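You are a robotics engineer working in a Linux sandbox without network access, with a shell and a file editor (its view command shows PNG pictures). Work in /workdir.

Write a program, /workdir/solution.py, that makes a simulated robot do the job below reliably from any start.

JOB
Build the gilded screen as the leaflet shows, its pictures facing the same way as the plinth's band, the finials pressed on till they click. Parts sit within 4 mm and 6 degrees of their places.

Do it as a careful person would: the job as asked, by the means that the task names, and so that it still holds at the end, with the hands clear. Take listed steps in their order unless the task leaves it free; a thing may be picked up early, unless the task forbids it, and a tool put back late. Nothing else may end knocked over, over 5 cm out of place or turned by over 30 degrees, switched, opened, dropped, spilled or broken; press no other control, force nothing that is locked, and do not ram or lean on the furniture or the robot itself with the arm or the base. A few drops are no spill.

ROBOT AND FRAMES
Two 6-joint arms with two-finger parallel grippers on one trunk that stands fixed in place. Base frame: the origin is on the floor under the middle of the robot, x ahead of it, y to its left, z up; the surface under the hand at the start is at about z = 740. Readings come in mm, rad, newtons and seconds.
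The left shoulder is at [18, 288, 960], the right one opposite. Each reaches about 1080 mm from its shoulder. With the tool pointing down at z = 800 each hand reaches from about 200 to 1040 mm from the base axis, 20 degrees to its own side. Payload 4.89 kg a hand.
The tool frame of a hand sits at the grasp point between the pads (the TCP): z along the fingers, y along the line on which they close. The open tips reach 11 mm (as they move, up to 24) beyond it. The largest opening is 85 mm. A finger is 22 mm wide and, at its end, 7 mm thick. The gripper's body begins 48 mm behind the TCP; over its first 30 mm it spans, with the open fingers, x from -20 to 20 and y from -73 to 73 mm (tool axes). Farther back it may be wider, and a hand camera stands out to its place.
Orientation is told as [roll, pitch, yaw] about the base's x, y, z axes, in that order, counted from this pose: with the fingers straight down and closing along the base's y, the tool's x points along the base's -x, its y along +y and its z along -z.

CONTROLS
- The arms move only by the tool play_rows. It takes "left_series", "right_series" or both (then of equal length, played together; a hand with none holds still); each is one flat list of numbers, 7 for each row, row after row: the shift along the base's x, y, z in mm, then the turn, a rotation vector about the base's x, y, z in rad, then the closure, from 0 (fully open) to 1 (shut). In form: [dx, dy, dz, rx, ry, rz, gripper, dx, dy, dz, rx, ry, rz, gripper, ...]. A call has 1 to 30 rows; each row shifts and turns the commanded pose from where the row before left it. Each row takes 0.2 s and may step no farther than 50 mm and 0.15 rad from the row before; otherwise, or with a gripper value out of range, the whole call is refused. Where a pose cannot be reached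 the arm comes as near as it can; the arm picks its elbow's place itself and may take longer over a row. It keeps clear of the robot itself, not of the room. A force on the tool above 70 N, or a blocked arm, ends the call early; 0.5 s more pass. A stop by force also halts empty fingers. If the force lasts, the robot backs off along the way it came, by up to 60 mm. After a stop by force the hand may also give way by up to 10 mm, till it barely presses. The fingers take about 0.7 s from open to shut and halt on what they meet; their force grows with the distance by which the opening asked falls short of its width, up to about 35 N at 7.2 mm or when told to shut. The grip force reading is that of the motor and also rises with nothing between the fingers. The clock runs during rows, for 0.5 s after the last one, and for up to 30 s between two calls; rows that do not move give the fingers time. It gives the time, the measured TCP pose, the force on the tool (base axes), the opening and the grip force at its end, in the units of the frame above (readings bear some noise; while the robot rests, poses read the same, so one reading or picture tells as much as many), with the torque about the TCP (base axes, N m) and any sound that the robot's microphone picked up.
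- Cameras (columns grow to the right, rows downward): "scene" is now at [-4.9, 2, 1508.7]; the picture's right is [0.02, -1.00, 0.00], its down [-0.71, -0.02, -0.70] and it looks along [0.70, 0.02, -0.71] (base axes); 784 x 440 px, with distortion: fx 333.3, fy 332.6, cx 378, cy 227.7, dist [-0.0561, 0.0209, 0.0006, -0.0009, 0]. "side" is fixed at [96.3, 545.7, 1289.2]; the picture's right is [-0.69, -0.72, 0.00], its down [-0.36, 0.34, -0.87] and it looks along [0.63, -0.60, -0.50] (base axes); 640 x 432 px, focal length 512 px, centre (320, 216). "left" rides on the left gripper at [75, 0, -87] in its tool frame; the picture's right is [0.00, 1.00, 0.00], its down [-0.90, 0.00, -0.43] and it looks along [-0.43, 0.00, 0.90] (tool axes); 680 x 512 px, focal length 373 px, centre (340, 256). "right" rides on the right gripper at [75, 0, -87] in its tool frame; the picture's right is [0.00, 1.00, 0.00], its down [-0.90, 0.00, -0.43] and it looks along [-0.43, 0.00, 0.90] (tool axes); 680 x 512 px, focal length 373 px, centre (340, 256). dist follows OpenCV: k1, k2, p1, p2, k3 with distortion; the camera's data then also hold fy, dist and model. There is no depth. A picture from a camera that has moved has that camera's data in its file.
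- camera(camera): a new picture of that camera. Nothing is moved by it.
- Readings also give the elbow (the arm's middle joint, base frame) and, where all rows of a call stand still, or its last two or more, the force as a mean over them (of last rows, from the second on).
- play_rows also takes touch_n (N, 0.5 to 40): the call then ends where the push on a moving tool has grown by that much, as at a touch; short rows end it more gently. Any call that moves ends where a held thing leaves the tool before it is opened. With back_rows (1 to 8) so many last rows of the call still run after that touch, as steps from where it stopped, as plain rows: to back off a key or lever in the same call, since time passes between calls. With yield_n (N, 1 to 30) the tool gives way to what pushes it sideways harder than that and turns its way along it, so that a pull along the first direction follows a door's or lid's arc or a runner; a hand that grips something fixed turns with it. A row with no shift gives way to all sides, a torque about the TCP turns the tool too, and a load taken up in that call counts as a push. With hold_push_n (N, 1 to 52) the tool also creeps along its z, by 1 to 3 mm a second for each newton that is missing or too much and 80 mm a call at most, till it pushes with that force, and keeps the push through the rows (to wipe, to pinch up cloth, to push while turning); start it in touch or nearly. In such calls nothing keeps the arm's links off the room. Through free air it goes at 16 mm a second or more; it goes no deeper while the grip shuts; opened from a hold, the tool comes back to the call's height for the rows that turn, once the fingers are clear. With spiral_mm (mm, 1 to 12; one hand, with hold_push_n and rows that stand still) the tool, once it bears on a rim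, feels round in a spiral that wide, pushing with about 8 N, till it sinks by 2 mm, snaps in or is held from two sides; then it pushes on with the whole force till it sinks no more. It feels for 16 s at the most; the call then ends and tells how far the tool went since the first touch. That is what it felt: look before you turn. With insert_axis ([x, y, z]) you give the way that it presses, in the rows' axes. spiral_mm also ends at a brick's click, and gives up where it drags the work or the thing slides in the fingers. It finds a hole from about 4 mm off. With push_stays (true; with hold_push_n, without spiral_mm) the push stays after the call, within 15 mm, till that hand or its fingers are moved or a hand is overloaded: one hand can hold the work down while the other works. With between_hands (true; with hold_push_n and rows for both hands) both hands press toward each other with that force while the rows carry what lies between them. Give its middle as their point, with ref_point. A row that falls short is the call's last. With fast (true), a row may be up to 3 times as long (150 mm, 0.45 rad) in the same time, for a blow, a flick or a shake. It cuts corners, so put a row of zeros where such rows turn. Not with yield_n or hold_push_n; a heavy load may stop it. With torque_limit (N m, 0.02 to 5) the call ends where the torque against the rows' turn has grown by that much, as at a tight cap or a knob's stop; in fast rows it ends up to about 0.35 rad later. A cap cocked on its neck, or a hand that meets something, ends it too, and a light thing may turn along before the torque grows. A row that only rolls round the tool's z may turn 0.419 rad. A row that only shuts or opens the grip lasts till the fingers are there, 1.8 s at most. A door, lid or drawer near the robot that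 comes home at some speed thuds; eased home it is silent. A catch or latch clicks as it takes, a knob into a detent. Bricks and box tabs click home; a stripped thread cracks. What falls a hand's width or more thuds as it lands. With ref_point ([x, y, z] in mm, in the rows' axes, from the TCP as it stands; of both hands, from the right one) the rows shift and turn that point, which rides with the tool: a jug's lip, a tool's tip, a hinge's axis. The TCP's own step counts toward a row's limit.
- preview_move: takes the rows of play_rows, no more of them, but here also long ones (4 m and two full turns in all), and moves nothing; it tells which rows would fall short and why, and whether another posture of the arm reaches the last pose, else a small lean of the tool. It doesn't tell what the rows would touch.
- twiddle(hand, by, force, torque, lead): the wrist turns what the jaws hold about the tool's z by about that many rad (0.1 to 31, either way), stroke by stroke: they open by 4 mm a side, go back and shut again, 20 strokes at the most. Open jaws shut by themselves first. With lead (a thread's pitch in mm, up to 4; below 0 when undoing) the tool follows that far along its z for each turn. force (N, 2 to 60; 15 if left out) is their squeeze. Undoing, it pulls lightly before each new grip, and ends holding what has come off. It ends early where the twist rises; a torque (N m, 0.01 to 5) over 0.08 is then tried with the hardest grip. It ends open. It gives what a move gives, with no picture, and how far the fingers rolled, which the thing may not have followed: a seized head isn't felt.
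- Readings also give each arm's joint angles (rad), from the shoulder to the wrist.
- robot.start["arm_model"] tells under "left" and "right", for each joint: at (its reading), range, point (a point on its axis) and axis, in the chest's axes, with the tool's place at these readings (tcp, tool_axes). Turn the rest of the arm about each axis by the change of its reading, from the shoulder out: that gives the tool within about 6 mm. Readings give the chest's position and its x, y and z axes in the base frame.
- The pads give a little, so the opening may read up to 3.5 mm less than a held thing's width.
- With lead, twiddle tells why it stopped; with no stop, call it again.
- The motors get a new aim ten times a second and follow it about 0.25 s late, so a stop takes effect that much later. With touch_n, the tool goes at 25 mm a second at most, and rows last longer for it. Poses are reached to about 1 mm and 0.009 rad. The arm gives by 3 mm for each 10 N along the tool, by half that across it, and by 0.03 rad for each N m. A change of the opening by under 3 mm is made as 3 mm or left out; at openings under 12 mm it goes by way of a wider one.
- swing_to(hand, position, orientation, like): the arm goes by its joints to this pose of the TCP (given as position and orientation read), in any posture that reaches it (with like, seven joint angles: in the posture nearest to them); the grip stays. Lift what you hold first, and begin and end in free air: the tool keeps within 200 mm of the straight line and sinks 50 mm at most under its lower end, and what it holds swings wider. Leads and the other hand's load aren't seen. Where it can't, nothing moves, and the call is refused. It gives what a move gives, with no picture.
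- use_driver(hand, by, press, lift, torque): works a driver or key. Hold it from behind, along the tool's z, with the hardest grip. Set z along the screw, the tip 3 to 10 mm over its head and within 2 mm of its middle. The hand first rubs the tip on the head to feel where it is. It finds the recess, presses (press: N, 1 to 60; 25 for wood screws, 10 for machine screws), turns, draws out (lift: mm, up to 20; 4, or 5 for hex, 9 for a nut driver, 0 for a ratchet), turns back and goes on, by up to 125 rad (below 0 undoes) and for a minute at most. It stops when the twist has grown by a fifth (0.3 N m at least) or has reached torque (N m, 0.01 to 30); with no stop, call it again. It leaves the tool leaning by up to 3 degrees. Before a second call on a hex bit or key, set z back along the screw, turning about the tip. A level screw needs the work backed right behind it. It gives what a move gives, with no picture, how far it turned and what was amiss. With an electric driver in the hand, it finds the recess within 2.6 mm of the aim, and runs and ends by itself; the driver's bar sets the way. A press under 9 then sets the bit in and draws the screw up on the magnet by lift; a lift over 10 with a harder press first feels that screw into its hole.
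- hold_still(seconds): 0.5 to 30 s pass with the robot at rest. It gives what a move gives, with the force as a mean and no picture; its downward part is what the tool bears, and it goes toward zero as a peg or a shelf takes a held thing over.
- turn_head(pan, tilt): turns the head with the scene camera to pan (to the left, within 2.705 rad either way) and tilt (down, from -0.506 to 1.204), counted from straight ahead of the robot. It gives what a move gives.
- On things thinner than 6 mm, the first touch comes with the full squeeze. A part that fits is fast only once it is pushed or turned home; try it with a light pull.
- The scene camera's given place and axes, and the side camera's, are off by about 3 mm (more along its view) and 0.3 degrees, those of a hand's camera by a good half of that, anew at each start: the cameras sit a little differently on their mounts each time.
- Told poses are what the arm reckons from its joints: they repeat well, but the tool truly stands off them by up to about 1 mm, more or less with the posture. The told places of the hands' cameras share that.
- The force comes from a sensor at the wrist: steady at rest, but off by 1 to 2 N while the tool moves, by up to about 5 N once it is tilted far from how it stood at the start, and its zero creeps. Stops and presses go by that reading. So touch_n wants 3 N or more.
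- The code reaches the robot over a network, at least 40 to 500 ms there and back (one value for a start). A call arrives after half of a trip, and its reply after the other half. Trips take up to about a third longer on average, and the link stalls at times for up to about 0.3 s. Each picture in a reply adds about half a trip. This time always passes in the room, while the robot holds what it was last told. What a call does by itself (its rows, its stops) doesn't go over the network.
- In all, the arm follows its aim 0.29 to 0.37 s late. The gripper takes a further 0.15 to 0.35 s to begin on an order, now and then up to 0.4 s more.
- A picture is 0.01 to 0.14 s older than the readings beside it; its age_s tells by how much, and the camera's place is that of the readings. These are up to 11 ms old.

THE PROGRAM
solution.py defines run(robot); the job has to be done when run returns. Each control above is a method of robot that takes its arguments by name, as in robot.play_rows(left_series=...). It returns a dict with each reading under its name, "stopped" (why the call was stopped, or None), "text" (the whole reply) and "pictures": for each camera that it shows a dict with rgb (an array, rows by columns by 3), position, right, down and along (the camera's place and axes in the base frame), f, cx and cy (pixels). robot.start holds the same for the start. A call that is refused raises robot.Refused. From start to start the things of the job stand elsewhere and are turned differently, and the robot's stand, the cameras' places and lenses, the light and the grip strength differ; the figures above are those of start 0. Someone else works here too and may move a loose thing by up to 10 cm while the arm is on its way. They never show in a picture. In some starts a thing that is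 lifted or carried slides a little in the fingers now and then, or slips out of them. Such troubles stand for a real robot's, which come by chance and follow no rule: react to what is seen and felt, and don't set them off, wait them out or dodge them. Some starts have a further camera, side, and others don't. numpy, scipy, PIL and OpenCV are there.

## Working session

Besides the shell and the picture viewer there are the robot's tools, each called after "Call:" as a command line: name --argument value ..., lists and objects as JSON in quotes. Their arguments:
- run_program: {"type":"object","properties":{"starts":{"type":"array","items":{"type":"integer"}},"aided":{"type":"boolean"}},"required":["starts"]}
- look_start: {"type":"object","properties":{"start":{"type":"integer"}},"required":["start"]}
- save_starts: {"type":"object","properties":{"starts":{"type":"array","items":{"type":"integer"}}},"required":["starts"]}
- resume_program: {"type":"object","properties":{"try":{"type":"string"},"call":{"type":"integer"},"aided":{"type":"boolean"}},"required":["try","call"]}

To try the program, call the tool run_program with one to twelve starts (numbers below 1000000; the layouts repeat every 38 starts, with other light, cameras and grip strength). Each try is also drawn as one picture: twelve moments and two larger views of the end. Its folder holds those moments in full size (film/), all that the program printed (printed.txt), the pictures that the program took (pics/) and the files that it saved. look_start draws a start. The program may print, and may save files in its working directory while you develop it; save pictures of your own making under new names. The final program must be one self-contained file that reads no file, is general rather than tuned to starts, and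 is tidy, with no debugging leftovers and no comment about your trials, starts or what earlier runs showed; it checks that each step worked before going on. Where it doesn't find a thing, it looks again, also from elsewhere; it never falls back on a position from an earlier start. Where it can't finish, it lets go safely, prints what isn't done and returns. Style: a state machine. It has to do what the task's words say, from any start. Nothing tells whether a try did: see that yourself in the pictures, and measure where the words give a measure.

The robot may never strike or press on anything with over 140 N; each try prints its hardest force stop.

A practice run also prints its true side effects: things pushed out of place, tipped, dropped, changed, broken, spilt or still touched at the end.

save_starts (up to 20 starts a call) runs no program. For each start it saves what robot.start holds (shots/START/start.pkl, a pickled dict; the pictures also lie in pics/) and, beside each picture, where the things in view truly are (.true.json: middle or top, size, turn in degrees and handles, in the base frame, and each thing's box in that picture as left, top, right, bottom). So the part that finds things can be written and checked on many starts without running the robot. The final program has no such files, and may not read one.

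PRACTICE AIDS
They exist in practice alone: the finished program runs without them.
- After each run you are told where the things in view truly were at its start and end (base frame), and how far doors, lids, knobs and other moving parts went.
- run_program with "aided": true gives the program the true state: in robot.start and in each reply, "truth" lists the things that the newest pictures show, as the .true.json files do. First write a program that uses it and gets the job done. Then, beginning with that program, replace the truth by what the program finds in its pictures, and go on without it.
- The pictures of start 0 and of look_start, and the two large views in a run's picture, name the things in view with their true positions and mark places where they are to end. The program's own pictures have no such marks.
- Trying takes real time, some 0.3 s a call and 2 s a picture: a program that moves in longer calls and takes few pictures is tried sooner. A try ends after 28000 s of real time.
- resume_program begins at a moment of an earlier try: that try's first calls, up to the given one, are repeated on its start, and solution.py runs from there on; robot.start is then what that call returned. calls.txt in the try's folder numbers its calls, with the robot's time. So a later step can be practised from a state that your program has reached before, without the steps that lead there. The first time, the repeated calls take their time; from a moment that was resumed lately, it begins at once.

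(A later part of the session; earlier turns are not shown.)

```bash
cd /workdir && cat src/f_hand.py && cat sub.py && cat build.py
```

```text
# ------------------------------------------------------------------ moving a hand

# The clearance kept by each box of a hand: palm, fingers, wrist with camera, arm.
MARGINS = np.array([4] + [0.8, 2, 3, 3] * 2 + [4] * 3 + [15] * 5)
# How far a hand stands back before it takes a part, how far once it is clear, and how much it opens to let go.
STANDOFF, CLEAR, RELEASE = 35.0, 70.0, 9.0
# How far from the tool's axis a camera has its target, clear of the fingers.
AIM = 0.25
SIGHTS = np.array([heading(turn) * np.cos(dip) - Z * np.sin(dip)
                   for dip in (0.3, 0.55, 0.75, 0.98, 1.2, 1.45) for turn in np.arange(24) * np.pi / 12])
# How near the two grippers may come to each other.
HAND_GAP = 5.0
# The motors' aim moves in whole mm and in turns of this size.
TURN_STEP = np.radians(0.5)


class Trouble(Exception):
    """A step did not go as planned; the job looks again and makes a new plan."""


def back(tool, distance):
    return tool @ pose(-distance * Z)


def raised(frame, height):
    return shifted(frame, height * Z)


def apart(first, second):
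    """How far two poses are from each other, with a turn counted as a way."""
    return norm(first[:3, 3] - second[:3, 3]) + 100 * norm(turn_between(first, second))


def on_grid(start, goal):
    """The pose nearest to a goal that whole steps of the motors' aim lead to."""
    turn = np.round(turn_between(start, goal) / TURN_STEP) * TURN_STEP
    return pose(start[:3, 3] + np.round(goal[:3, 3] - start[:3, 3]), pose(turn=turn)[:3, :3] @ start[:3, :3])


class Link:
    """Calls the robot's controls and keeps its newest readings."""

    def __init__(self, robot):
        self.robot = robot
        self.readings = dict(robot.start)
        self.heard, self.popped = [], False

    def call(self, control, **arguments):
        try:
            reply = getattr(self.robot, control)(**arguments)
        except self.robot.Refused as refusal:
            raise Trouble(f'{control} was refused: {refusal}') from refusal
        self.readings.update(reply)
        self.heard.append(str(reply.get('heard')))
        self.popped |= 'pop' in self.heard[-1]
        return reply

    def clicked(self):
        return any('snap' in sound or 'click' in sound for sound in self.heard)


class Hand:
    """One arm with its gripper, its camera and the part that it holds."""

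    def __init__(self, side, link):
        self.side, self.link = side, link
        start = link.readings
        self.arm = Arm(np.add(start['arm_model'][side]['point'][0], start['chest position']))
        self.home = facing((440, np.sign(self.arm.base[1]) * 590, 1100), -Z, Y)
        self.parked = self.boxes(self.home, WIDEST)
        self.asked = WIDEST
        self.tried = []
        self.correction, self.neutral = np.eye(4), NEUTRAL
        self.part, self.grip, self.bite = None, None, 0
        self.by_touch = False
        self.other = None

    def reading(self, name):
        return np.array(self.link.readings[f'{self.side}_{name}'], float)

    @property
    def tool(self):
        turn = Rotation.from_euler('xyz', self.reading('orientation')).as_matrix()
        return pose(self.reading('position'), turn * (-1, 1, -1))

    @property
    def opening(self):
        return float(np.clip(self.reading('width'), 0, WIDEST))

    def boxes(self, tool, opening):
        return gripper_boxes(tool, opening) + self.arm.boxes(tool)

    def load(self, tool):
        return placed(tool @ self.grip, self.part.kind.shape.hull) if self.part else []

    def body(self):
        """Boxes round the arm and its load as they stand."""
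        return self.boxes(self.tool, self.opening) + self.load(self.tool)

    def room(self, tool, opening, obstacles):
        """About how many mm the hand has to spare at a pose; below 0 where it can't stand.

        The other arm's home is always kept free.
        """
        spare = self.arm.spare(tool)
        if spare < 0:
            return spare
        return min(spare / 2, (gaps(self.boxes(tool, opening), obstacles + self.other.parked) - MARGINS).min())

    def stretch(self, tool):
        """The cost of a pose near the end of the arm's reach; it has to be reached from above, too."""
        spare = self.arm.spare(raised(tool, 30))
        return 1.5 * max(1 - spare / 30, 0) if spare >= 0 else np.inf

    def wariness(self, tool):
        """The cost of a grasp for being like those that this hand has tried in vain."""
        return sum(2.5 * np.exp(-apart(tool, tried) / 60) for tried in self.tried)

    def least_room(self, tools, opening, obstacles):
        least = np.inf
        for tool in tools:
            least = min(least, self.room(tool, opening, obstacles))
            if least < 0:
                break
        return least

    def calibrate(self):
        """Finds how the camera sits off its told place, from the open finger pads in its picture."""
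        view, pads, tool = View(self.picture()), pad_marks(self.opening), self.tool
        right, down, along = view.told[:3, :3].T
        found = scan(pads, [tool], lattice((right, 6, 0.5), (down, 6, 0.5), (along, 9, 1)), [view], 0.27)[0][1]
        rough = pose(view.told[:3, :3].T @ (tool[:3, 3] - found[:3, 3]))
        change, _ = adjust([(view, pads, (), lambda x: inverse(view.told @ rough @ nudge(x)) @ tool)],
                           [3, 3, 3, 0.002, 0.002, 0.002], (3, 3, 2, 2, 1.5, 1.5))
        self.correction = rough @ nudge(change)

    def picture(self):
        return self.link.call('camera', camera=self.side)['pictures'][self.side]

    def look(self):
        blockers = self.other.boxes(self.other.tool, self.other.opening)
        return View(self.picture(), self.correction, placed(self.tool, finger_boxes(self.opening)),
                    blockers, self.neutral)

    def play(self, poses, **options):
        """Moves through poses, one to a row, and comes to rest; returns the last reply."""
        poses = [self.tool] + poses + (poses[-1:] or [self.tool])
        rows = [[*(b[:3, 3] - a[:3, 3]), *turn_between(a, b), 1 - self.asked / WIDEST]
                for a, b in zip(poses, poses[1:])]
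        for batch in np.array_split(rows, 1 + (len(rows) - 1) // 30):
            reply = self.link.call('play_rows', **{f'{self.side}_series': batch.ravel().tolist()}, **options)
            if self.part and (self.opening < self.bite - 4.5 or 'left the tool' in str(reply['stopped'])):
                name, self.part = self.part.kind.name, None
                raise Trouble(f'the {name} slipped out of the {self.side} hand')
            if reply['stopped']:
                break
        return reply

    def move(self, *goals, step=40.0, **options):
        """Goes straight from goal to goal through free air."""
        for goal in goals:
            reply = self.play(self.arm.path(self.tool, on_grid(self.tool, goal), step), **options)
            if reply['stopped'] or apart(self.tool, goal) > 15:
                self.by_touch = True
                self.give_up(goal, reply)
                raise Trouble(f'the {self.side} hand fell short of its goal')

    def give_up(self, goal, reply):
        """Returns how many mm a move fell short; the motors are kept from pushing on toward its goal."""
        short = self.tool[:3, 3] - goal[:3, 3]
        if norm(short) > 3 and not reply['stopped']:
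            self.play(self.arm.path(self.tool, shifted(self.tool, short), 10))
        return norm(short)

    def aim(self, goal):
        """Brings the sole of the held part to where a goal has it, leaning a little if that helps."""
        sole = apply(self.grip, self.part.kind.sole)

        def offsets(tool):
            return apply(goal, sole) - apply(tool, sole)

        def miss(tool):
            return np.linalg.norm(offsets(tool) * (1, 1, 0.2), axis=1).max() + 15 * norm(turn_between(tool, goal))

        for _ in range(3):
            leans = lattice((X, TURN_STEP, TURN_STEP), (Y, TURN_STEP, TURN_STEP))
            turned = [pose(turn=lean) @ on_grid(self.tool, goal) for lean in leans]
            best = min((on_grid(self.tool, shifted(tool, offsets(tool).mean(0))) for tool in turned), key=miss)
            if miss(self.tool) < miss(best) + 0.3:
                break
            self.move(best, step=4, touch_n=8)

    def feel(self, goal, force, step=4.0):
        """Goes toward a pose till the push has grown by force; returns how many mm are left."""
        way = self.arm.path(self.tool, on_grid(self.tool, goal), step, 0.04)
        return self.give_up(goal, self.play(way, touch_n=force))

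    def open_to(self, opening):
        self.asked = float(np.clip(opening, 0, WIDEST))
        self.play([self.tool])

    def seize(self, part, grasp):
        """Moves in on a part by touch and shuts the fingers on it."""
        tool = part.pose @ grasp.tool
        self.move(back(tool, STANDOFF), step=8)
        if self.feel(tool, 5, step=3) > 2.5:
            raise Trouble(f'the fingers met something beside the {part.kind.name}')
        self.open_to(0)
        if abs(self.opening - grasp.width) > 3.5:
            raise Trouble(f'the fingers closed to {self.opening:.0f} mm instead of {grasp.width:.0f} mm')
        self.part, self.grip, self.bite = part, inverse(grasp.tool), self.opening

    def regrip(self, held):
        """Notes the pose at which the held part is seen; how a finial is rolled doesn't matter."""
        if self.part.kind is FINIAL:
            held = facing(held[:3, 3], held[:3, 2], (self.tool @ self.grip)[:3, 1])
        self.grip = inverse(self.tool) @ held
        return held

    def let_go(self, width=None, lift=2.0):
        """Opens a little wider than the part is, rises, and draws back by touch as far as the arm allows."""
        self.part = None
        self.open_to((width or self.opening) + RELEASE)
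        way = (back(raised(self.tool, lift), far) for far in np.linspace(0, CLEAR, 15))
        way = list(itertools.takewhile(lambda tool: self.arm.spare(tool) > -10, way))
        if self.play(way[:1] + way, touch_n=8)['stopped']:
            raise Trouble(f'the {self.side} hand caught on something as it drew back')

    def goes(self, goal, obstacles, roomy=False):
        """Goes to a pose round the obstacles and the other arm; tells whether there was a way.

        A narrow way, if one is allowed, is gone slowly and by touch; so is any way after a mishap.
        """
        if apart(self.tool, goal) < 1:
            return True
        if self.room(goal, self.opening, self.other.body()) < 0:
            return False
        router = Router(self, goal, obstacles + self.other.body())
        chain = router.plain(0.1)
        if chain and not self.by_touch:
            self.move(*chain)
        elif chain or not roomy:
            chain = chain or router.plain(0.02) or router.winding(0.02) or router.plain(0) or router.winding(0)
            self.move(*chain or [], step=15, touch_n=12)
        return bool(chain)

    def spread(self, opening, obstacles):
        """Sets the empty fingers to an opening, at the nearest place where they have room for that."""
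        if abs(opening - self.asked) < 1:
            return
        widths, others = np.linspace(self.opening, opening, 4), obstacles + self.other.body()
        places = (self.tool, back(self.tool, 50), raised(self.tool, 80), raised(self.tool, 160))
        self.travel(next((place for place in places if all(self.room(place, width, others) > 2 for width in widths)),
                         self.home), obstacles)
        self.open_to(opening)

    def travel(self, goal, obstacles, opening=None):
        """Goes to a pose round the obstacles, with an opening; the other arm makes way where it has to."""
        if opening is not None:
            self.spread(opening, obstacles)
        if not self.goes(goal, obstacles):
            if self.other.part or apart(self.other.tool, self.other.home) < 20:
                raise Trouble(f'no free way for the {self.side} hand')
            if not (self.other.goes(self.other.home, obstacles) and self.goes(goal, obstacles)):
                raise Trouble(f'the other arm bars the way of the {self.side} hand')

    def viewpoints(self, target, distance, obstacles, cost, like):
        """Free poses that show a target from different sides, as (cost, pose), the best first.

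        cost(eye) rates a place of the camera; the wrist is turned much as in the pose like.
        """
        eyes = target - distance * SIGHTS
        prices, waiting, given = [cost(eye) for eye in eyes], [], []
        for index in np.argsort(prices):
            waiting.sort(key=lambda entry: entry[0])
            while waiting and waiting[0][0] <= prices[index]:
                total, tool = waiting.pop(0)
                if (all(apart(tool, other) > 100 for other in given)
                        and all(self.room(tool, opening, obstacles) > 12 for opening in (WIDEST, 40))):
                    given.append(tool)
                    yield total, tool
            level = facing(eyes[index], SIGHTS[index], np.cross(Z, SIGHTS[index]))
            for roll in np.arange(8) * np.pi / 4:
                tool = level @ spin(Z, roll) @ spin(Y, AIM) @ pose(-CAMERA)
                waiting.append((prices[index] + 0.1 * abs(self.arm.twist(tool) - self.arm.twist(like)), tool))

    def visit(self, viewpoints, obstacles):
        """Goes with open fingers to the first of some viewpoints that it can get to; tells whether it did."""
        self.spread(WIDEST, obstacles)
        return any(self.goes(tool, obstacles, roomy=True) for _, tool in itertools.islice(viewpoints, 4))


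class Router:
    """Finds a chain of straight moves that takes a hand to a goal.

    The way keeps 10 mm clear; near an end that has less, the clearance grows by widening for each mm.
    """

    def __init__(self, hand, goal, obstacles):
        self.hand, self.obstacles, self.known = hand, obstacles, {}
        self.start, self.goal, self.opening = hand.tool, goal, hand.opening
        self.ends = [(tool, min(self.room(tool), 2) - 1) for tool in (self.start, goal)]

    def room(self, tool):
        room, load = self.hand.room(tool, self.opening, self.obstacles), self.hand.load(tool)
        return min(room, gaps(load, self.obstacles).min()) if load else room

    def is_free(self, first, second, widening):
        key = first.tobytes(), second.tobytes(), widening
            self.known[key] = all(
                self.room(tool) >= min([10] + [least + widening * apart(tool, end) for end, least in self.ends])
                for tool in self.hand.arm.path(first, second, 15, 0.07))

    def escapes(self, tool, widening):
        """Short chains that lead from a pose toward free air."""
        homeward = unit((self.hand.arm.base - tool[:3, 3]) * (1, 1, 0))
        chains = [[tool]]
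        for way in (Z, -tool[:3, 2], unit(Z + homeward), unit(Z - X)):
            steps = (shifted(tool, far * way) for far in (40, 90, 150, 220))
            chains += [[tool, step] for step in
                       itertools.takewhile(lambda step: self.is_free(tool, step, widening), steps)]
        return chains

    def plain(self, widening):
        """The shortest free chain by way of escapes and a place in mid-air, or None."""
        halfway = self.hand.arm.path(self.start, self.goal, 20)
        halfway = halfway[len(halfway) // 2]
        middles = [[], [self.hand.home]] + [[pose((x, halfway[1, 3], z), halfway[:3, :3])]
                                            for x, z in ((480, 1000), (480, 1120), (620, 1080))]
        chains = [out + middle + into[::-1] for out, middle, into in itertools.product(
            self.escapes(self.start, widening), middles, self.escapes(self.goal, widening))]
        chains.sort(key=lambda chain: sum(30 + apart(a, b) for a, b in zip(chain, chain[1:])))
        return next((chain[1:] for chain in chains
                     if all(self.is_free(a, b, widening) for a, b in zip(chain, chain[1:]))), None)

    def winding(self, widening):
        """A free chain found by growing random branches from both ends till they meet, or None."""
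        chance, trees = np.random.default_rng(0), ([[self.start]], [[self.goal]])
        for turn in range(600):
            own, other = trees[turn % 2], trees[1 - turn % 2]
            chain = max((own[index] for index in chance.integers(len(own), size=3)), key=lambda chain: chain[-1][2, 3])
            size = chance.uniform(0.2, 1)
            step = shifted(chain[-1], size * chance.normal((0, 0, 40), 30)) @ pose(turn=size * chance.normal(0, 0.2, 3))
            if self.is_free(chain[-1], step, widening):
                own.append(chain + [step])
                nearest = min(other, key=lambda rival: apart(rival[-1], step))
                if self.is_free(step, nearest[-1], widening):
                    return (own[-1] + nearest[::-1] if turn % 2 == 0 else nearest + own[-1][::-1])[1:]
        return None
def sub(p,*pairs):
    p='/workdir/src/'+p if '/' not in p else p
    s=open(p).read()
    for a,b in zip(pairs[::2],pairs[1::2]):
        assert s.count(a)==1,(p,a,s.count(a)); s=s.replace(a,b)
    open(p,'w').write(s)
"""build.py final | dev [stop=N] [resume=RUN:CALL] [exp=file]"""
import sys,glob,pickle,base64
src=''.join(open(f).read() for f in sorted(glob.glob('/workdir/src/[a-y]_*.py')))
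if sys.argv[1]=='dev':
    o=dict(a.split('=') for a in sys.argv[2:]); res=None
    if 'resume' in o:
        r,c=o['resume'].split(':'); res=base64.b64encode(pickle.dumps(pickle.load(open(f'/workdir/runs/{r}/rec.pkl','rb'))['snaps'][int(c)])).decode()
    src+=f"\nSTOP_AT={o.get('stop',99)}\nRESUME={res!r}\n"+open('/workdir/src/z_dev.py').read()
    if 'exp' in o: src+='\n'+open(o['exp']).read()
open('/workdir/solution.py','w').write(src); compile(src,'solution.py','exec')
```

```bash
cd /workdir && cat src/d_parts.py && cat src/z_dev.py && cat lg.sh tr.sh
```

```text
# ------------------------------------------------------------------ the kit

# The jig's frame lies in the middle of the plinth's top; the band faces its -x.
PITCH = 82.0
POST_YS = PITCH * np.array([-1.5, -0.5, 0.5, 1.5])
BAY_YS = PITCH * np.array([-1.0, 0.0, 1.0])
BOARD_TOP, TABLE_TOP = -30.0, -42.0


def frame_marks(corner, first, second, step=2.0):
    """The four sides of a rectangle."""
    corners = np.array(corner, float) + np.array([0 * first, first, first + second, second, 0 * first])
    return np.vstack([line(a, b, step) for a, b in zip(corners, corners[1:])])


def spots(middle, *ranges):
    return np.array(middle, float) + lattice(*ranges)


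PLINTH = Shape([box((-50, 50), (-150, 150), (BOARD_TOP, 0))],
               marks=[frame_marks((-8.6, y - 6.1, 0), 17.2 * X, 12.2 * Y, 1.2) for y in POST_YS]
               + [frame_marks((-50, -140, -20), 280 * Y, 16 * Z, 8)],
               cores=[box((x - 12, x + 12), (y - 19, y + 19), (BOARD_TOP, BOARD_TOP + 6))
                      for x in (-48, 48) for y in (-141, 141)])
BOARD = box((-168, 130), (-395, 400), (TABLE_TOP - 100, BOARD_TOP))
UNSEEN_POSTS = box((40, 130), (-395, 400), (BOARD_TOP, 160))
CLUTTER = [box((-130, 130), (y, 1200), (TABLE_TOP, TABLE_TOP + height)) for y, height in ((465, 55), (495, 115))]
UNSEEN = box((350, 1500), (-1200, 1200), (0, 960))
TABLE = box((-600, 900), (-1200, 1200), (TABLE_TOP - 100, TABLE_TOP))
LEAFLET = Shape(marks=[frame_marks((0, -210, 0), 420 * Y, 297 * Z, 8)],
                hull=[box((-12, 110), (-228, 228), (-30, 315))])


class Grasp:
    """A pose of the tool in a part's frame, with the part's width there and a cost."""

    def __init__(self, tool, width, cost):
        self.tool, self.width, self.cost = tool, width, cost


def pinch(closing, width, anchors, bites, cost=0.0, count=24):
    """Grasps that close along one axis of a part, coming from all round that axis.

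    Each anchor is (point, cost); each bite is (how far the tips reach past the point, how far
    the point lies beside the pads' middle, cost).
    """
    first = -Z if abs(closing[2]) < 0.5 else X
    grasps = []
    for angle, side, (point, far), (depth, aside, poor) in itertools.product(
            np.arange(count) * 2 * np.pi / count, (1, -1), anchors, bites):
        tool = facing(point, apply(spin(closing, angle), first), side * closing)
        grasps.append(Grasp(tool @ pose((aside, 0, depth - finger_tip(width))), width, cost + far + poor))
    return grasps


class Rest:
    """A way in which a part stands or lies, with a point of it that then shows a telling paint."""

    def __init__(self, turn, height, paint, key, holder=(), fallen=False):
        self.frame = shifted(turn, -apply(turn, key))
        self.key_height = height - self.frame[2, 3]
        self.paint, self.holder, self.fallen = paint, list(holder), fallen
        self.doubt = 0.1 if fallen else -0.05 if holder else 0


class Kind:
    """One sort of part, in the frame that it has in the finished screen.

    paints:  (paint, points, normal) of its faces
    rests:   the ways in which it can stand or lie, the usual one first
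    twins:   the turns that leave it looking the same
    stroke:  how far above its seat it first meets what takes it
    sinks:   how far it may slide down its grooves by itself where the hand can't follow
    peek:    how far in front of its slot it is first held, since it hides the slot from its hand
    """

    def __init__(self, name, count, shape, paints, rests, grasps, twins, stroke, sinks=0, peek=0):
        self.name, self.count, self.shape, self.paints = name, count, shape, paints
        self.rests, self.grasps, self.twins = rests, grasps, twins
        self.stroke, self.sinks, self.peek = stroke, sinks, peek
        self.two_faced = any(normal is None or normal[0] > 0 for _, _, normal in paints)
        self.centre = shape.hull[0][0][:3, 3]
        self.radius = norm(shape.hull[0][1])
        points = corners(shape.hull)
        self.sole = points[points[:, 2] < points[:, 2].min() + 1]

    def lookalikes(self, frame):
        """A pose and those that look much the same from afar."""
        if self is FINIAL:
            return [about(frame, self.centre, turn * np.pi / 4 * Z) for turn in range(8)]
        if self is RAIL:
            rolled = [about(frame, self.centre, side * QUARTER * frame[:3, 1]) for side in (-1, 1)]
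            return [frame, max(rolled, key=lambda other: other[2, 2])]
        return [frame]

    def rolls(self, frame):
        return self is FINIAL and abs(frame[2, 2]) < 0.7

    def unrolled(self, frame):
        """The same pose, but with its y level if the part looks the same however it is rolled."""
        return facing(frame[:3, 3], frame[:3, 2], cross(Z, frame[:3, 2])) if self.rolls(frame) else frame

    def righting(self, frame):
        """The smallest turn after which the part would rest on a level surface."""
        if self.rolls(frame):
            return unit(cross(Z, frame[:3, 2])) * (FINIAL_LEAN - angle_between(frame[:3, 2], Z))
        up = max(frame[:3, :3].T, key=lambda axis: abs(axis[2]))
        return cross(up, Z) * np.sign(up[2])

    def levers(self, frame, axes):
        """How far the part reaches out from each of three axes through its centre."""
        arms = (corners(self.shape.hull) - self.centre) @ frame[:3, :3].T
        return np.array([np.linalg.norm(np.cross(arms, axis), axis=1).max() for axis in axes[:3, :3].T])

    def sigma(self, frame, level, upright):
        """Bounds on shifts and turns for a part whose ends are unsure by so many mm."""
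        turns = np.array([upright, upright, level]) / self.levers(frame, UPRIGHT)
        return np.array([level, level, upright, *np.minimum(turns, 0.15)])

    def slack(self, scale):
        """Bounds on how the part may have slid between the pads, along and about the tool's axes."""
        rocking = 0.06 if self is FINIAL else 0.01
        return np.array([3 * scale, 0.5, 3 * scale, rocking, 0.06 * scale, rocking])

    def moved(self, first, second):
        """How far the ends of the part have moved between two poses; a finial may have rolled."""
        points = [(0, 0, 0), (0, 0, 35)] if self is FINIAL else corners(self.shape.hull)
        return np.linalg.norm(apply(first, points) - apply(second, points), axis=1).max()


UPRIGHT, HALF_TURN = np.eye(4), spin(Z, np.pi)
ON_BACK, ON_FACE, ON_SIDE = spin(Y, QUARTER), spin(Y, -QUARTER), spin(X, QUARTER)
FINIAL_LEAN = 1.484
LOW_BITES = [(0, 0), (4, 0.5), (-4, 0.5)]


def bites(*depths):
    """Bites of these depths, the first being the best, in the pads' middle or beside it."""
    return [(depth, aside, 0.4 * rank + cost) for rank, depth in enumerate(depths)
            for aside, cost in LOW_BITES]


def post():
    flanges = [box(side * np.array(x), (-11, 11), z) for side in (-1, 1)
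               for x, z in (((4.7, 11), (0, 124)), ((7, 11), (124, 130)))]
    shape = Shape(flanges + [box((-4.7, 4.7), (-6, 6), (0, 130)), box((-8, 8), (-5.5, 5.5), (-20, 0))],
                  [Lathe([(130, 0), (130, 4), (156, 4), (160, 2.2), (160, 0)], count=10)],
                  [line((x, y, 6), (x, y, 125), 4) for x in (-11, 11) for y in (-6.25, 6.25)],
                  hull=[box((-11, 11), (-11, 11), (0, 130)), box((-4, 4), (-4, 4), (130, 160)),
                        box((-8, 8), (-5.5, 5.5), (-20, 0))])
    paints = [('gilt', spots((0, 0, 146), (Z, 8, 4)), None)]
    paints += [('gilt', spots((11 * side, 0, 70), (Z, 45, 15)), side * X) for side in (-1, 1)]
    anchors = [((0, 0, z), cost) for z, cost in ((116, 0), (100, 1), (65, 2), (30, 3))]
    return Kind('post', 4, shape, paints,
                [Rest(UPRIGHT, 26, 'gilt', (-11, 0, 45), [box((-22, 22), (-28, 28), (-26, 0))]),
                 *(Rest(turn, 11, 'gilt', (0, 0, 146), fallen=True) for turn in (ON_BACK, ON_SIDE))],
                pinch(X, 22, anchors, bites(20, 9)) + pinch(Y, 22, anchors, bites(20, 9), 1.0),
                [UPRIGHT, HALF_TURN], stroke=20)


def panel(name, count, paint, height, stroke, sinks, stripes=(), rear='pale', plain=(-27, 27)):
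    shape = Shape([box((-4, 4), (-34, 34), (0, height))],
                  marks=[line((-4, y, 2), (-4, y, height - 2), 3) for y in (-32, 32)]
                  + [line((-4, -30, z), (-4, 30, z), 4) for z in stripes])
    face = np.vstack([spots((-4, y, height / 2 + 4), (Z, height / 2 - 12, 4)) for y in plain])
    top = [((0, y, height), abs(y) / 5) for y in (0, -6, 6)]
    grasps = (pinch(X, 8, top, [(20, 0, 0), (13, 0, 0.3), (10, 0, 0.8)], count=72)
              + pinch(X, 8, [((0, -22, height / 2), 0), ((0, 22, height / 2), 0), ((0, 0, 8), 0)],
                      [(10, 0, 0)], 2.0)
              + pinch(Y, 68, [((0, 0, z), 0) for z in (12, height / 2, height - 12)],
                      [(12, 0, 0), (2.8, 0, 1.0)], 2.0))
    key = (-4, 24, height - 13)
    return Kind(name, count, shape, [(paint, face, -X)] + [(paint, face * (-1, 1, 1), X)] * (rear == paint),
                [Rest(UPRIGHT, 4, paint, key, [box((-12, 12), (-42.5, 42.5), (-4, 12))]),
                 Rest(ON_BACK, 4, paint, key, fallen=True),
                 Rest(ON_FACE, 4, rear, (4, 0, height / 2), fallen=True)],
                grasps, [UPRIGHT], stroke, sinks)


def rail():
    shape = Shape([box((-9, 9), (-28, 28), (0, 16)), box((-4, 4), (-34, 34), (0, 16))],
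                  marks=[circle(2, pose((x, y, 8), QUARTER * Y), 4) for x in (-9, 9)
                         for y in np.arange(-3, 4) * 7.5])
    along = [((0, y, 8), abs(y) / 8) for y in (0, -17, 17)]
    paints = [('shiny', spots((6.5 * side, 0, 8 + 8 * up), (Y, 20, 10)), up * Z) for side in (-1, 1) for up in (-1, 1)]
    paints += [('shiny', spots((9 * side, 0, z), (Y, 20, 10)), side * X) for side in (-1, 1) for z in (3.5, 12.5)]
    paints += [('ruby', spots((9 * side, 0, 8), (Y, 22.5, 7.5)), side * X) for side in (-1, 1)]
    return Kind('rail', 3, shape, paints,
                [Rest(turn, height, 'shiny', (0, 0, 8))
                 for turn, height in ((UPRIGHT, 0), (ON_BACK, 9), (spin(X, 0.33), 8.5))],
                pinch(X, 18, along, bites(5.5, 2.5, -1)) + pinch(Z, 16, along, bites(6.5, 3, 0), 0.5)
                + pinch(Y, 68, along[:1], bites(5.5, 2.5, -1), 1.5),
                [UPRIGHT, HALF_TURN], stroke=90, sinks=22)


def beam():
    marks = [circle(4.55, pose((0, y, 18)), 14) for y in POST_YS]
    marks.append(frame_marks((-4.3, -12.25, 18), 8.6 * X, 24.5 * Y, 1.5))
    along = [((0, y, 9), abs(y) / 15) for y in (0, -15, 15, -40, 40, -70, 70)]
    return Kind('beam', 1, Shape([box((-14, 14), (-145, 145), (0, 18))], marks=marks),
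                [('dark', spots((0, 0, 9) + 9 * side * Z, (X, 9, 9), (Y, 120, 30)), side * Z) for side in (-1, 1)],
                [Rest(UPRIGHT, 0, 'dark', (0, 22, 18)), Rest(ON_BACK, 14, 'gilt', (-14, 0, 9), fallen=True)],
                pinch(X, 28, along, bites(6.5, 3.5, 0, -4.2)) + pinch(Z, 18, along, bites(11, 4), 0.5),
                [UPRIGHT, HALF_TURN], stroke=30, peek=45)


def finial():
    profile = [(0, 0), (0, 9), (12, 9), (15, 10.1), (18.5, 10.4), (21.5, 10.1), (26, 7.7), (30, 4.7), (35, 0)]
    shape = Shape(lathes=[Lathe(profile)], marks=[circle(4.1, UPRIGHT, 14)], cores=[box((-6, 6), (-6, 6), (0, 20))],
                  hull=[box((-9.5, 9.5), (-9.5, 9.5), (0, 27)), box((-4, 4), (-4, 4), (27, 35))])
    round_bites = [(8.7, 0, 0), (14, 0, 0.1), (6, 0, 0.8)] + [
        (depth, side * aside, cost) for depth, aside, cost in ((7, 2.5, 0.3), (6.2, 5, 0.7)) for side in (-1, 1)]
    grasps = [grasp for angle in np.arange(12) * np.pi / 12
              for grasp in pinch(heading(angle), 20.8, [((0, 0, 18), 0)], round_bites)]
    grasps += pinch(Z, 35, [((0, 0, 17.5), 0)], bites(8, 6) + [(6, 7, 1), (6, -7, 1)], 2.0)
    return Kind('finial', 4, shape, [('shiny', spots((0, 0, 15), (Z, 8, 8), (X, 4, 4), (Y, 4, 4)), None)],
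                [Rest(spin(Y, FINIAL_LEAN), 9, 'gilt', (0, 0, 15)), Rest(UPRIGHT, 0, 'gilt', (0, 0, 15))],
                grasps, [spin(Z, angle) for angle in np.arange(24) * np.pi / 12], stroke=12)


def crest():
    sun, tenon = pose((0, 0, 28.5), QUARTER * Y), box((-4, 4), (-12, 12), (-12, 0))
    turns = [sun @ spin(Z, angle) for angle in np.arange(12) * np.pi / 6]
    rays = [line(apply(turn, (12.5, 2.3 * side, face)), apply(turn, (20, 0.2 * side, face)))
            for turn in turns for side in (-1, 1) for face in (-4, 4)]
    shape = Shape([box((-4.5, 4.5), (-20, 20), (0, 7.5)), tenon], [Lathe([(-4, 0), (-4, 25), (4, 25), (4, 0)], sun, 60)],
                  rays, [box((-24, 24), (-6.4, 6.4), (-4, 4), turn) for turn in turns[:6]],
                  hull=[box((-4, 4), (-25, 25), (0, 53.5)), tenon])
    rim = circle(23, sun, 8)[:, :3]
    disc = [((0, 0, 28.5), 0)]
    return Kind('crest', 1, shape, [('gilt', rim, None)],
                [Rest(UPRIGHT, 17, 'gilt', (0, 0, 51), [box((-12, 12), (-21, 21), (-17, 0))]),
                 Rest(ON_BACK, 4, 'gilt', (0, 0, 51), fallen=True)],
                pinch(X, 8, disc, [(-3, 0, 0), (-12, 0, 1)]) + pinch(Y, 50, disc, [(2.8, 0, 0), (10, 0, 0)], 2.0),
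                [UPRIGHT], stroke=12, peek=30)


POST, RAIL, BEAM, FINIAL, CREST = post(), rail(), beam(), finial(), crest()
GREEN = panel('green panel', 3, 'green', 40, stroke=130, sinks=40, stripes=(34, 36.5), rear='green', plain=(-22, 0, 22))
LILY, OLIVE, STAR = (panel(name, 1, paint, 73, stroke=74, sinks=0) for name, paint in (
    ('lily panel', 'red'), ('olive panel', 'gilt'), ('star panel', 'blue')))
KINDS = [POST, GREEN, LILY, STAR, OLIVE, CREST, BEAM, RAIL, FINIAL]


class Slot:
    """A place in the screen; its anchors are the slots of the parts that take this one."""

    def __init__(self, kind, y, z, anchors=()):
        self.kind, self.seat, self.anchors = kind, pose((0, y, z)), anchors
        self.joint = np.array([0, y, z + kind.stroke + kind.sole[0, 2]])
        self.filled = False


def leaflet_steps():
    """The slots, step by step as the leaflet shows them."""
    posts = [Slot(POST, y, 0) for y in POST_YS]
    top = Slot(BEAM, 0, 130, posts)
    greens, rails, pictures = ([Slot(kind, y, z, posts[i:i + 2]) for i, (y, kind) in enumerate(zip(BAY_YS, kinds))]
                               for z, kinds in ((0, [GREEN] * 3), (40, [RAIL] * 3), (56, [STAR, OLIVE, LILY])))
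    finials = [Slot(FINIAL, y, 148, [anchor]) for y, anchor in zip(POST_YS, posts)]
    return [posts, greens, rails, pictures, [top], finials, [Slot(CREST, 0, 148, [top])]]


# ---- development layer: log, snapshots, recorder
import pickle, time, base64, traceback, sys
LOG = []
def log(*a): LOG.append(' '.join(str(np.round(x, 1 if np.ndim(x) else 2).tolist()).replace(', ', ' ') if isinstance(x, (np.ndarray, float, np.floating)) else str(x) for x in a))
def rel(a, b):
    d = inverse(a) @ b
    return np.r_[d[:3, 3], np.degrees(Rotation.from_matrix(d[:3, :3]).as_rotvec())]
class Recorder:
    def __init__(self, robot):
        self.robot, self.start, self.Refused, self.replies, self.n, self.now = robot, robot.start, robot.Refused, [], 0, 0
    def __getattr__(self, name):
        def call(**kw):
            self.n += 1
            try: r = getattr(self.robot, name)(**kw)
            except self.Refused as e:
                self.replies.append(('refused', str(e))); log('   #%d REFUSED' % self.n, name, e); raise
            rec = dict(r)
            if rec.get('pictures'): rec['pictures'] = {k: {a: b for a, b in p.items() if a != 'rgb'} for k, p in rec['pictures'].items()}
            self.replies.append((name, rec)); self.now = r.get('time_s', self.now)
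            if name == 'play_rows':
                side = 'left' if 'left_series' in kw else 'right'; rows = np.reshape(kw[side + '_series'], (-1, 7))
                extra = {k: v for k, v in kw.items() if 'series' not in k}
                log('   #%d' % self.n, side[0], len(rows), 'rows', rows[:, :3].sum(0), extra or '', '->', np.array(r[side + '_position']), 'F', np.array(r[side + '_wrist_force']), 'w', r[side + '_width'], (r['stopped'] or '').replace('the force on the tool changed by as much as was asked', 'touch').split('; the commanded pose')[0],
                    {k: r[k] for k in r if 'sound' in k or 'heard' in k} or '')
            else: log('   #%d' % self.n, name, kw)
            return r
        return call
KN = {k.name: k for k in KINDS}
def snapshot(job):
    s = job.scene
    return dict(jig=s.jig, holders=s.holders, leaflet=s.leaflet, parts=[(p.kind.name, p.pose, p.holder, p.quality) for p in s.parts],
                filled=[[x.filled for x in st] for st in s.steps], hands=[(h.correction, h.neutral, h.asked) for h in job.hands], surveys=job.surveys,
                model=job.link.readings['arm_model'], readings={k: v for k, v in job.link.readings.items() if k not in ('pictures', 'truth')})
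def restore(job, d):
    s = job.scene = Scene(d['jig']); s.holders, s.leaflet = d['holders'], d['leaflet']
    s.parts = [Part(KN[n], *a) for n, *a in d['parts']]
    for st, f in zip(s.steps, d['filled']):
        for x, y in zip(st, f):
            x.filled = y
            if y: job.finished[x] = Plan(0, Part(x.kind, s.jig @ x.seat), x, [Leg(job.hands[0], x.kind.grasps[0], 40)], UPRIGHT, 0)
    for h in job.hands: h.grip = np.eye(4)
    for h, (c, n, a) in zip(job.hands, d['hands']): h.correction, h.neutral, h.asked = c, n, a
    job.surveys = d['surveys']
def traced(cls, name, after):
    f = getattr(cls, name)
    def g(self, *a, **k):
        before = copy.copy(a[0].pose) if name == 'follow' else None
        t = time.process_time(); r = f(self, *a, **k); after(self, a, r, before, time.process_time() - t); return r
    setattr(cls, name, g)
traced(Scene, 'follow', lambda s, a, r, b, t: log('  follow', a[0].kind.name, r, 'q', a[0].quality, rel(b, a[0].pose)))
traced(Scene, 'measure', lambda s, a, r, b, t: log('  measure', len(a[0]), 'q', r[2], 'off', min((rel(r[1] @ w, r[0]) * np.r_[np.diag(w)[:3], np.diag(w)[:3]].round() for w in (a[1].kind.twins if a[1].kind is not FINIAL else [UPRIGHT])), key=lambda d: np.abs(d[3:]).sum()) if a[1].kind is not FINIAL else np.r_[r[0][:3, 3] - r[1][:3, 3], np.degrees(r[0][:2, 2])], 'moved', rel(a[2], r[0]), 'anchor', rel(s.jig @ a[1].seat, r[1])[:2], 'jig', rel(np.eye(4), s.jig)[[0, 1, 2, 5]], '%.0fs' % t))
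_lo = lock_on
def lock_on(v, b):
    c = v.camera; r = _lo(v, b)
    if not r or norm((v.camera - c)[:3, 3]) > 3.5: log('  lock', r, (v.camera - c)[:3, 3])
    return r
traced(Scene, 'search', lambda s, a, r, b, t: log('  search', a[0].name, a[1][0].fallen if a[1] else '', [(apply(inverse(s.jig), p.centre).round().tolist(), round(float(p.quality), 2)) for p in s.parts if p.kind is a[0]], '%.0fs' % t))
_bp = best_polish
def best_polish(*a):
    r = _bp(*a)
    if not a[3]: log('  inhand q', r[1], rel(a[1], r[0]))
    return r
_ps = paint_share
def paint_share(*a, **k):
    r = _ps(*a, **k)
    if sys._getframe(1).f_code.co_name in ('height_over_seat', 'follow'): log('  paint', float(r))
    return r
_fp = find_plinth
def find_plinth(v):
    r = _fp(v); log('  plinth', r[1], r[0][:3, 3] if r[0] is not None else ''); return r
class Stop(Exception): pass
def run(robot):
    rec = Recorder(robot); snaps = {}; t0 = time.time()
    if RESUME:
        d = pickle.loads(base64.b64decode(RESUME)); rec.start = dict(d['readings'], **robot.start)
    job = Job(rec); said = []
    if RESUME: restore(job, d)
    if 'before' in globals(): before(job)
    def wrap(state):
        f = getattr(job, state.name.lower())
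        def g():
            log(state.name, 'call', rec.n, 't', rec.now, 'real', round(time.time() - t0))
            if state is State.CHOOSE:
                snaps[rec.n] = copy.deepcopy(snapshot(job))
                if len(job.scene.built()) >= STOP_AT: raise Stop
            try: r = f()
            except Trouble as e:
                log('  TROUBLE', e); said.append(state.name[:3] + ':' + (job.plan.slot.kind.name[:4] if job.plan else '')); raise
            if state in (State.CHOOSE, State.REPLAN) and job.plan and r in (State.APPROACH, State.CARRY, State.HAND_OVER):
                p = job.plan; log('  plan', p.slot.kind.name, p.slot.seat[1, 3], 'cost', p.cost, 'sink', p.sink, 'from', apply(inverse(job.scene.jig), p.part.centre), [(l.hand.side, l.grasp.width, l.opening, l.grasp.tool[:3, 3].round(1).tolist(), l.grasp.tool[:3, 2].round(2).tolist()) for l in p.legs])
            return r
        setattr(job, state.name.lower(), g)
    for state in State:
        if state is not State.DONE: wrap(state)
    global print
    say = print; print = lambda *a: log('  PRINT', *a)
    try:
        job.run(State.CHOOSE if RESUME else State.PREPARE)
    except Stop:
        if 'experiment' in globals():
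            try: experiment(job)
            except Exception: log(traceback.format_exc()); said.append('EXC')
    except Exception:
        log(traceback.format_exc()); said.append('EXC')
    print = say
    open('log.txt', 'w').write('\n'.join(LOG) + '\n'); pickle.dump(dict(snaps=snaps, replies=rec.replies, start={k: v for k, v in rec.start.items()}, resume=RESUME), open('rec.pkl', 'wb'))
    say('built', len(job.scene.built()) if job.scene else 0, 'calls', rec.n, 't', round(rec.now), 'real', round(time.time() - t0), 'cpu', round(time.process_time()), 'MB', __import__('resource').getrusage(0).ru_maxrss // 1024, *said[:12])
#!/bin/bash
# lg.sh RUN [pattern] : the log without calls
d=$(ls -d /workdir/runs/$1* | tail -1); grep -v "^   #" $d/log.txt | grep -E "${2:-.}" | cut -c1-${3:-200}
#!/bin/bash
# tr.sh RUN [before] [after] [max]: the log round the first troubles
d=$(ls -d /workdir/runs/$1 | tail -1); grep -v "PRINT While\|  paint" $d/log.txt | grep -m${4:-1} -B${2:-14} -A${3:-6} "TROUBLE" | cut -c1-${5:-190}
```

```bash
cd /workdir && ls runs | tail -20 && ./lg.sh 023_start168 "ALIGN|INSERT|did not|measure|While" 200 | tail -70
```

```text
022_start127
022_start138
022_start143
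022_start144
022_start146
022_start147
022_start148
022_start149
023_start123
023_start124
023_start146
023_start153
023_start154
023_start160
023_start163
023_start164
023_start166
023_start167
023_start168
023_start169
INSERT call 356 t 891.6 real 1624
  measure 2 q 0.64 off [-0.3 -0.3 -0.3 -0.4 -0.1 -0.5] moved [-0.4 0.0 -1.6 0.4 0.1 -0.5] anchor [0.5 0.1] jig [714.9 -94.5 782.4 0.2] 1s
ALIGN call 381 t 955.6 real 1702
  measure 2 q 0.66 off [-0.2 0.8 87.2 0.2 -0.1 0.6] moved [-0.2 0.7 1.1 0.2 0.0 0.3] anchor [0.3 0.4] jig [713.9 -95.3 782.4 0.1] 1s
  measure 2 q 0.66 off [2.2 -0.1 77.7 0.3 -1.0 -0.3] moved [2.2 0.3 0.2 0.1 -1.4 -0.4] anchor [0.2 0.3] jig [714.1 -95.1 782.4 0.1] 1s
INSERT call 388 t 963.0 real 1714
  measure 2 q 0.44 off [0.1 -0.7 -0.1 -0.9 0.1 -0.3] moved [-0.4 -0.6 -0.7 -0.9 0.1 -0.3] anchor [-0.1 0.2] jig [713.8 -95.1 782.4 0.1] 1s
ALIGN call 412 t 1023.0 real 1796
  measure 2 q 0.7 off [0.6 0.3 85.8 0.2 0.2 -1.2] moved [1.0 1.1 -1.5 0.2 0.2 -1.0] anchor [0.4 -0.1] jig [714.5 -94.7 782.4 0.1] 1s
  measure 2 q 0.67 off [0.5 0.0 77.5 0.6 -0.6 0.1] moved [0.5 -0.3 -0.6 -0.0 -0.5 0.2] anchor [0.5 -0.1] jig [714.3 -95.1 782.4 0.1] 1s
INSERT call 421 t 1032.6 real 1814
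  measure 2 q 0.63 off [-0.5 0.1 -0.2 -0.0 0.4 0.5] moved [0.2 0.4 -1.3 -0.0 0.4 0.5] anchor [0.4 -0.1] jig [714.6 -94.6 782.4 0.2] 1s
ALIGN call 445 t 1090.2 real 1890
  measure 2 q 0.65 off [0.7 0.7 85.7 0.1 0.5 0.1] moved [0.2 0.3 -0.4 0.1 0.4 0.2] anchor [0.4 -0.3] jig [714.2 -94.9 782.4 0.1] 1s
  measure 2 q 0.66 off [0.4 -0.4 77.5 0.1 -0.3 0.3] moved [0.3 -0.1 -0.6 0.0 -0.3 0.3] anchor [0.0 -0.4] jig [714.6 -94.7 782.4 0.1] 1s
INSERT call 453 t 1099.0 real 1908
  measure 2 q 0.48 off [-0.5 0.2 -0.1 0.2 -0.0 -0.2] moved [-0.0 -0.2 -0.9 0.2 -0.0 -0.2] anchor [0.6 -0.1] jig [714.4 -95.0 782.4 0.1] 1s
ALIGN call 475 t 1160.0 real 1990
  measure 2 q 0.5 off [-45.4 0.4 42.1 -0.1 0.3 0.5] moved [2.0 1.8 -0.2 0.0 0.1 0.3] anchor [-0.0 -0.0] jig [716.2 -93.5 782.4 0.2] 2s
  measure 2 q 0.46 off [-0.5 -0.0 33.6 0.3 0.3 -0.1] moved [-0.2 0.1 -0.0 -0.0 0.4 -0.0] anchor [-0.0 -0.1] jig [716.5 -93.6 782.4 0.2] 2s
INSERT call 483 t 1171.7 real 2017
  TROUBLE the beam did not go in
  PRINT While trying to lower the part by touch: the beam did not go in.
ALIGN call 487 t 1179.8 real 2032
  measure 2 q 0.49 off [-45.2 0.3 42.2 -0.0 -0.4 -0.1] moved [0.2 0.2 -0.2 -0.0 -0.2 -0.0] anchor [0.5 0.1] jig [716.1 -93.6 782.4 0.2] 2s
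  measure 2 q 0.48 off [0.0 0.3 34.1 -0.0 -0.2 -0.1] moved [-0.1 -0.3 0.4 0.0 0.2 -0.0] anchor [0.5 0.0] jig [716.5 -93.6 782.4 0.2] 2s
INSERT call 492 t 1185.6 real 2051
  TROUBLE the beam did not go in
  PRINT While trying to lower the part by touch: the beam did not go in.
ALIGN call 496 t 1194.7 real 2065
  measure 2 q 0.5 off [-44.5 0.2 41.3 -0.1 -0.6 -0.1] moved [0.1 0.2 -0.3 -0.0 -0.4 0.0] anchor [0.2 0.1] jig [716.3 -93.6 782.4 0.2] 2s
  measure 2 q 0.48 off [-1.1 -0.1 33.9 -0.1 0.3 -0.1] moved [-0.6 0.1 0.2 -0.0 0.3 -0.0] anchor [0.4 0.1] jig [716.4 -93.6 782.4 0.2] 1s
INSERT call 503 t 1204.9 real 2084
  TROUBLE the beam did not go in
  PRINT While trying to lower the part by touch: the beam did not go in.
ALIGN call 538 t 1301.7 real 2212
  measure 2 q 0.83 off [-42.4 2.0 42.0 -0.2 -0.1 -0.2] moved [0.6 0.6 -0.2 -0.1 0.2 0.2] anchor [0.1 -0.1] jig [714.5 -95.1 782.4 0.2] 2s
  measure 2 q 0.84 off [-0.4 0.1 34.3 0.3 -0.6 -0.2] moved [0.3 -0.1 0.4 0.0 -0.1 -0.0] anchor [-0.0 -0.1] jig [715.1 -95.1 782.4 0.2] 2s
INSERT call 543 t 1307.5 real 2231
  measure 2 q 0.8 off [0.5 0.0 0.5 -0.0 0.2 -0.0] moved [0.3 -0.2 -0.3 -0.0 0.2 -0.1] anchor [0.0 0.0] jig [714.8 -95.4 782.4 0.1] 1s
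ALIGN call 564 t 1372.6 real 2335
  measure 2 q 0.69 off [-0.6 -0.5 24.5 -2.4 -0.4] moved [-0.9 -0.0 -0.4 0.6 -2.6 -0.0] anchor [-0.5 -0.1] jig [714.9 -94.9 782.4 0.1] 1s
  measure 2 q 0.71 off [-0.7 0.1 15.4 1.5 0.4] moved [-0.5 -0.1 0.2 -0.2 0.9 0.0] anchor [-0.2 -0.1] jig [715.0 -95.1 782.4 0.1] 1s
INSERT call 570 t 1379.0 real 2351
  measure 2 q 0.7 off [-0.0 -0.2 1.0 0.1 0.2] moved [0.0 0.3 1.1 -0.2 0.1 0.1] anchor [0.1 0.1] jig [714.8 -94.7 782.4 0.2] 1s
ALIGN call 593 t 1455.2 real 2497
  measure 2 q 0.71 off [-0.7 1.3 25.0 -1.8 -1.6] moved [-1.2 0.1 0.6 1.4 -2.0 0.1] anchor [-0.1 -0.3] jig [714.7 -95.1 782.4 0.2] 1s
  measure 2 q 0.72 off [-0.3 0.1 15.5 -0.1 -0.3] moved [-0.5 0.1 -0.1 -0.2 0.2 3.8] anchor [-0.0 -0.4] jig [714.7 -95.0 782.4 0.2] 1s
INSERT call 598 t 1458.7 real 2509
  measure 2 q 0.63 off [0.0 0.3 1.1 -0.2 -0.4] moved [0.4 -0.2 1.2 0.4 -0.2 0.0] anchor [0.1 -0.3] jig [715.0 -95.1 782.4 0.2] 1s
ALIGN call 620 t 1525.5 real 2619
  measure 2 q 0.66 off [0.5 -0.7 27.0 -2.5 -0.6] moved [0.4 0.1 2.7 0.5 -2.7 0.0] anchor [-0.3 0.1] jig [715.3 -94.8 782.4 0.3] 1s
  measure 2 q 0.72 off [-0.3 -0.2 16.4 0.4 0.1] moved [-0.1 -0.1 -0.0 -0.1 0.8 -7.6] anchor [-0.4 -0.0] jig [715.3 -94.8 782.4 0.3] 1s
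INSERT call 625 t 1529.1 real 2636
  measure 2 q 0.62 off [-1.1 0.0 0.4 -0.1 -0.1] moved [-1.4 0.3 0.4 0.0 -0.2 -0.1] anchor [-0.3 0.4] jig [715.2 -94.9 782.4 0.2] 1s
ALIGN call 674 t 1685.4 real 2859
  measure 2 q 0.71 off [1.3 0.2 24.7 -0.4 -1.9] moved [1.2 -0.0 0.8 2.0 -0.6 -0.0] anchor [-0.3 0.1] jig [715.4 -95.0 782.4 0.1] 1s
  measure 2 q 0.69 off [0.4 0.4 15.3 -0.6 0.6] moved [-0.1 0.2 0.1 -1.0 -1.1 0.0] anchor [-0.2 -0.0] jig [715.1 -95.1 782.4 0.1] 1s
INSERT call 681 t 1692.9 real 2872
  measure 2 q 0.63 off [-1.3 0.2 0.4 -0.2 0.2] moved [-0.9 0.2 0.4 -0.2 -0.2 0.0] anchor [-0.1 -0.0] jig [715.6 -95.1 782.4 0.1] 1s
ALIGN call 703 t 1751.8 real 2955
  measure 2 q 0.64 off [-28.1 0.3 25.0 0.2 0.0 0.7] moved [0.9 0.4 0.8 -0.1 -0.2 0.7] anchor [0.4 0.3] jig [714.1 -95.0 782.4 0.2] 2s
  measure 2 q 0.65 off [-0.0 -0.0 16.3 -0.4 -0.7 0.5] moved [0.1 -0.3 0.8 0.0 -0.7 0.3] anchor [0.3 0.2] jig [714.2 -95.0 782.4 0.2] 2s
INSERT call 709 t 1758.0 real 2970
  measure 2 q 0.69 off [0.3 0.0 0.2 0.3 -0.7 -0.7] moved [0.1 0.0 0.2 0.3 -0.7 -0.7] anchor [-0.2 0.0] jig [714.1 -95.0 782.4 0.1] 1s
  measure 2 q 0.58 off [-0.4 0.3 1.3 -0.1 -0.1] moved [0.3 0.2 1.1 0.1 -0.1 0.0] anchor [0.5 -0.0] jig [714.3 -95.1 782.4 0.2] 1s
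  measure 2 q 0.78 off [-0.5 0.6 1.2 -0.2 -0.6] moved [0.2 0.1 1.1 0.6 -0.2 0.0] anchor [0.6 -0.5] jig [714.4 -95.1 782.4 0.2] 1s
  measure 2 q 0.66 off [0.1 -0.6 0.8 -0.3 0.6] moved [0.1 -0.1 0.7 -0.6 -0.3 -0.0] anchor [0.1 0.5] jig [714.3 -95.1 782.4 0.2] 1s
  measure 2 q 0.63 off [-0.3 -0.5 1.1 -0.2 0.4] moved [0.2 -0.0 1.1 -0.4 -0.2 -0.0] anchor [0.4 0.5] jig [714.4 -95.2 782.4 0.2] 1s
  measure 2 q 0.73 off [0.8 0.1 0.3 0.2 -0.4 -0.1] moved [1.0 0.1 0.2 0.2 -0.4 -0.1] anchor [0.1 -0.1] jig [714.6 -95.1 782.4 0.2] 1s
```

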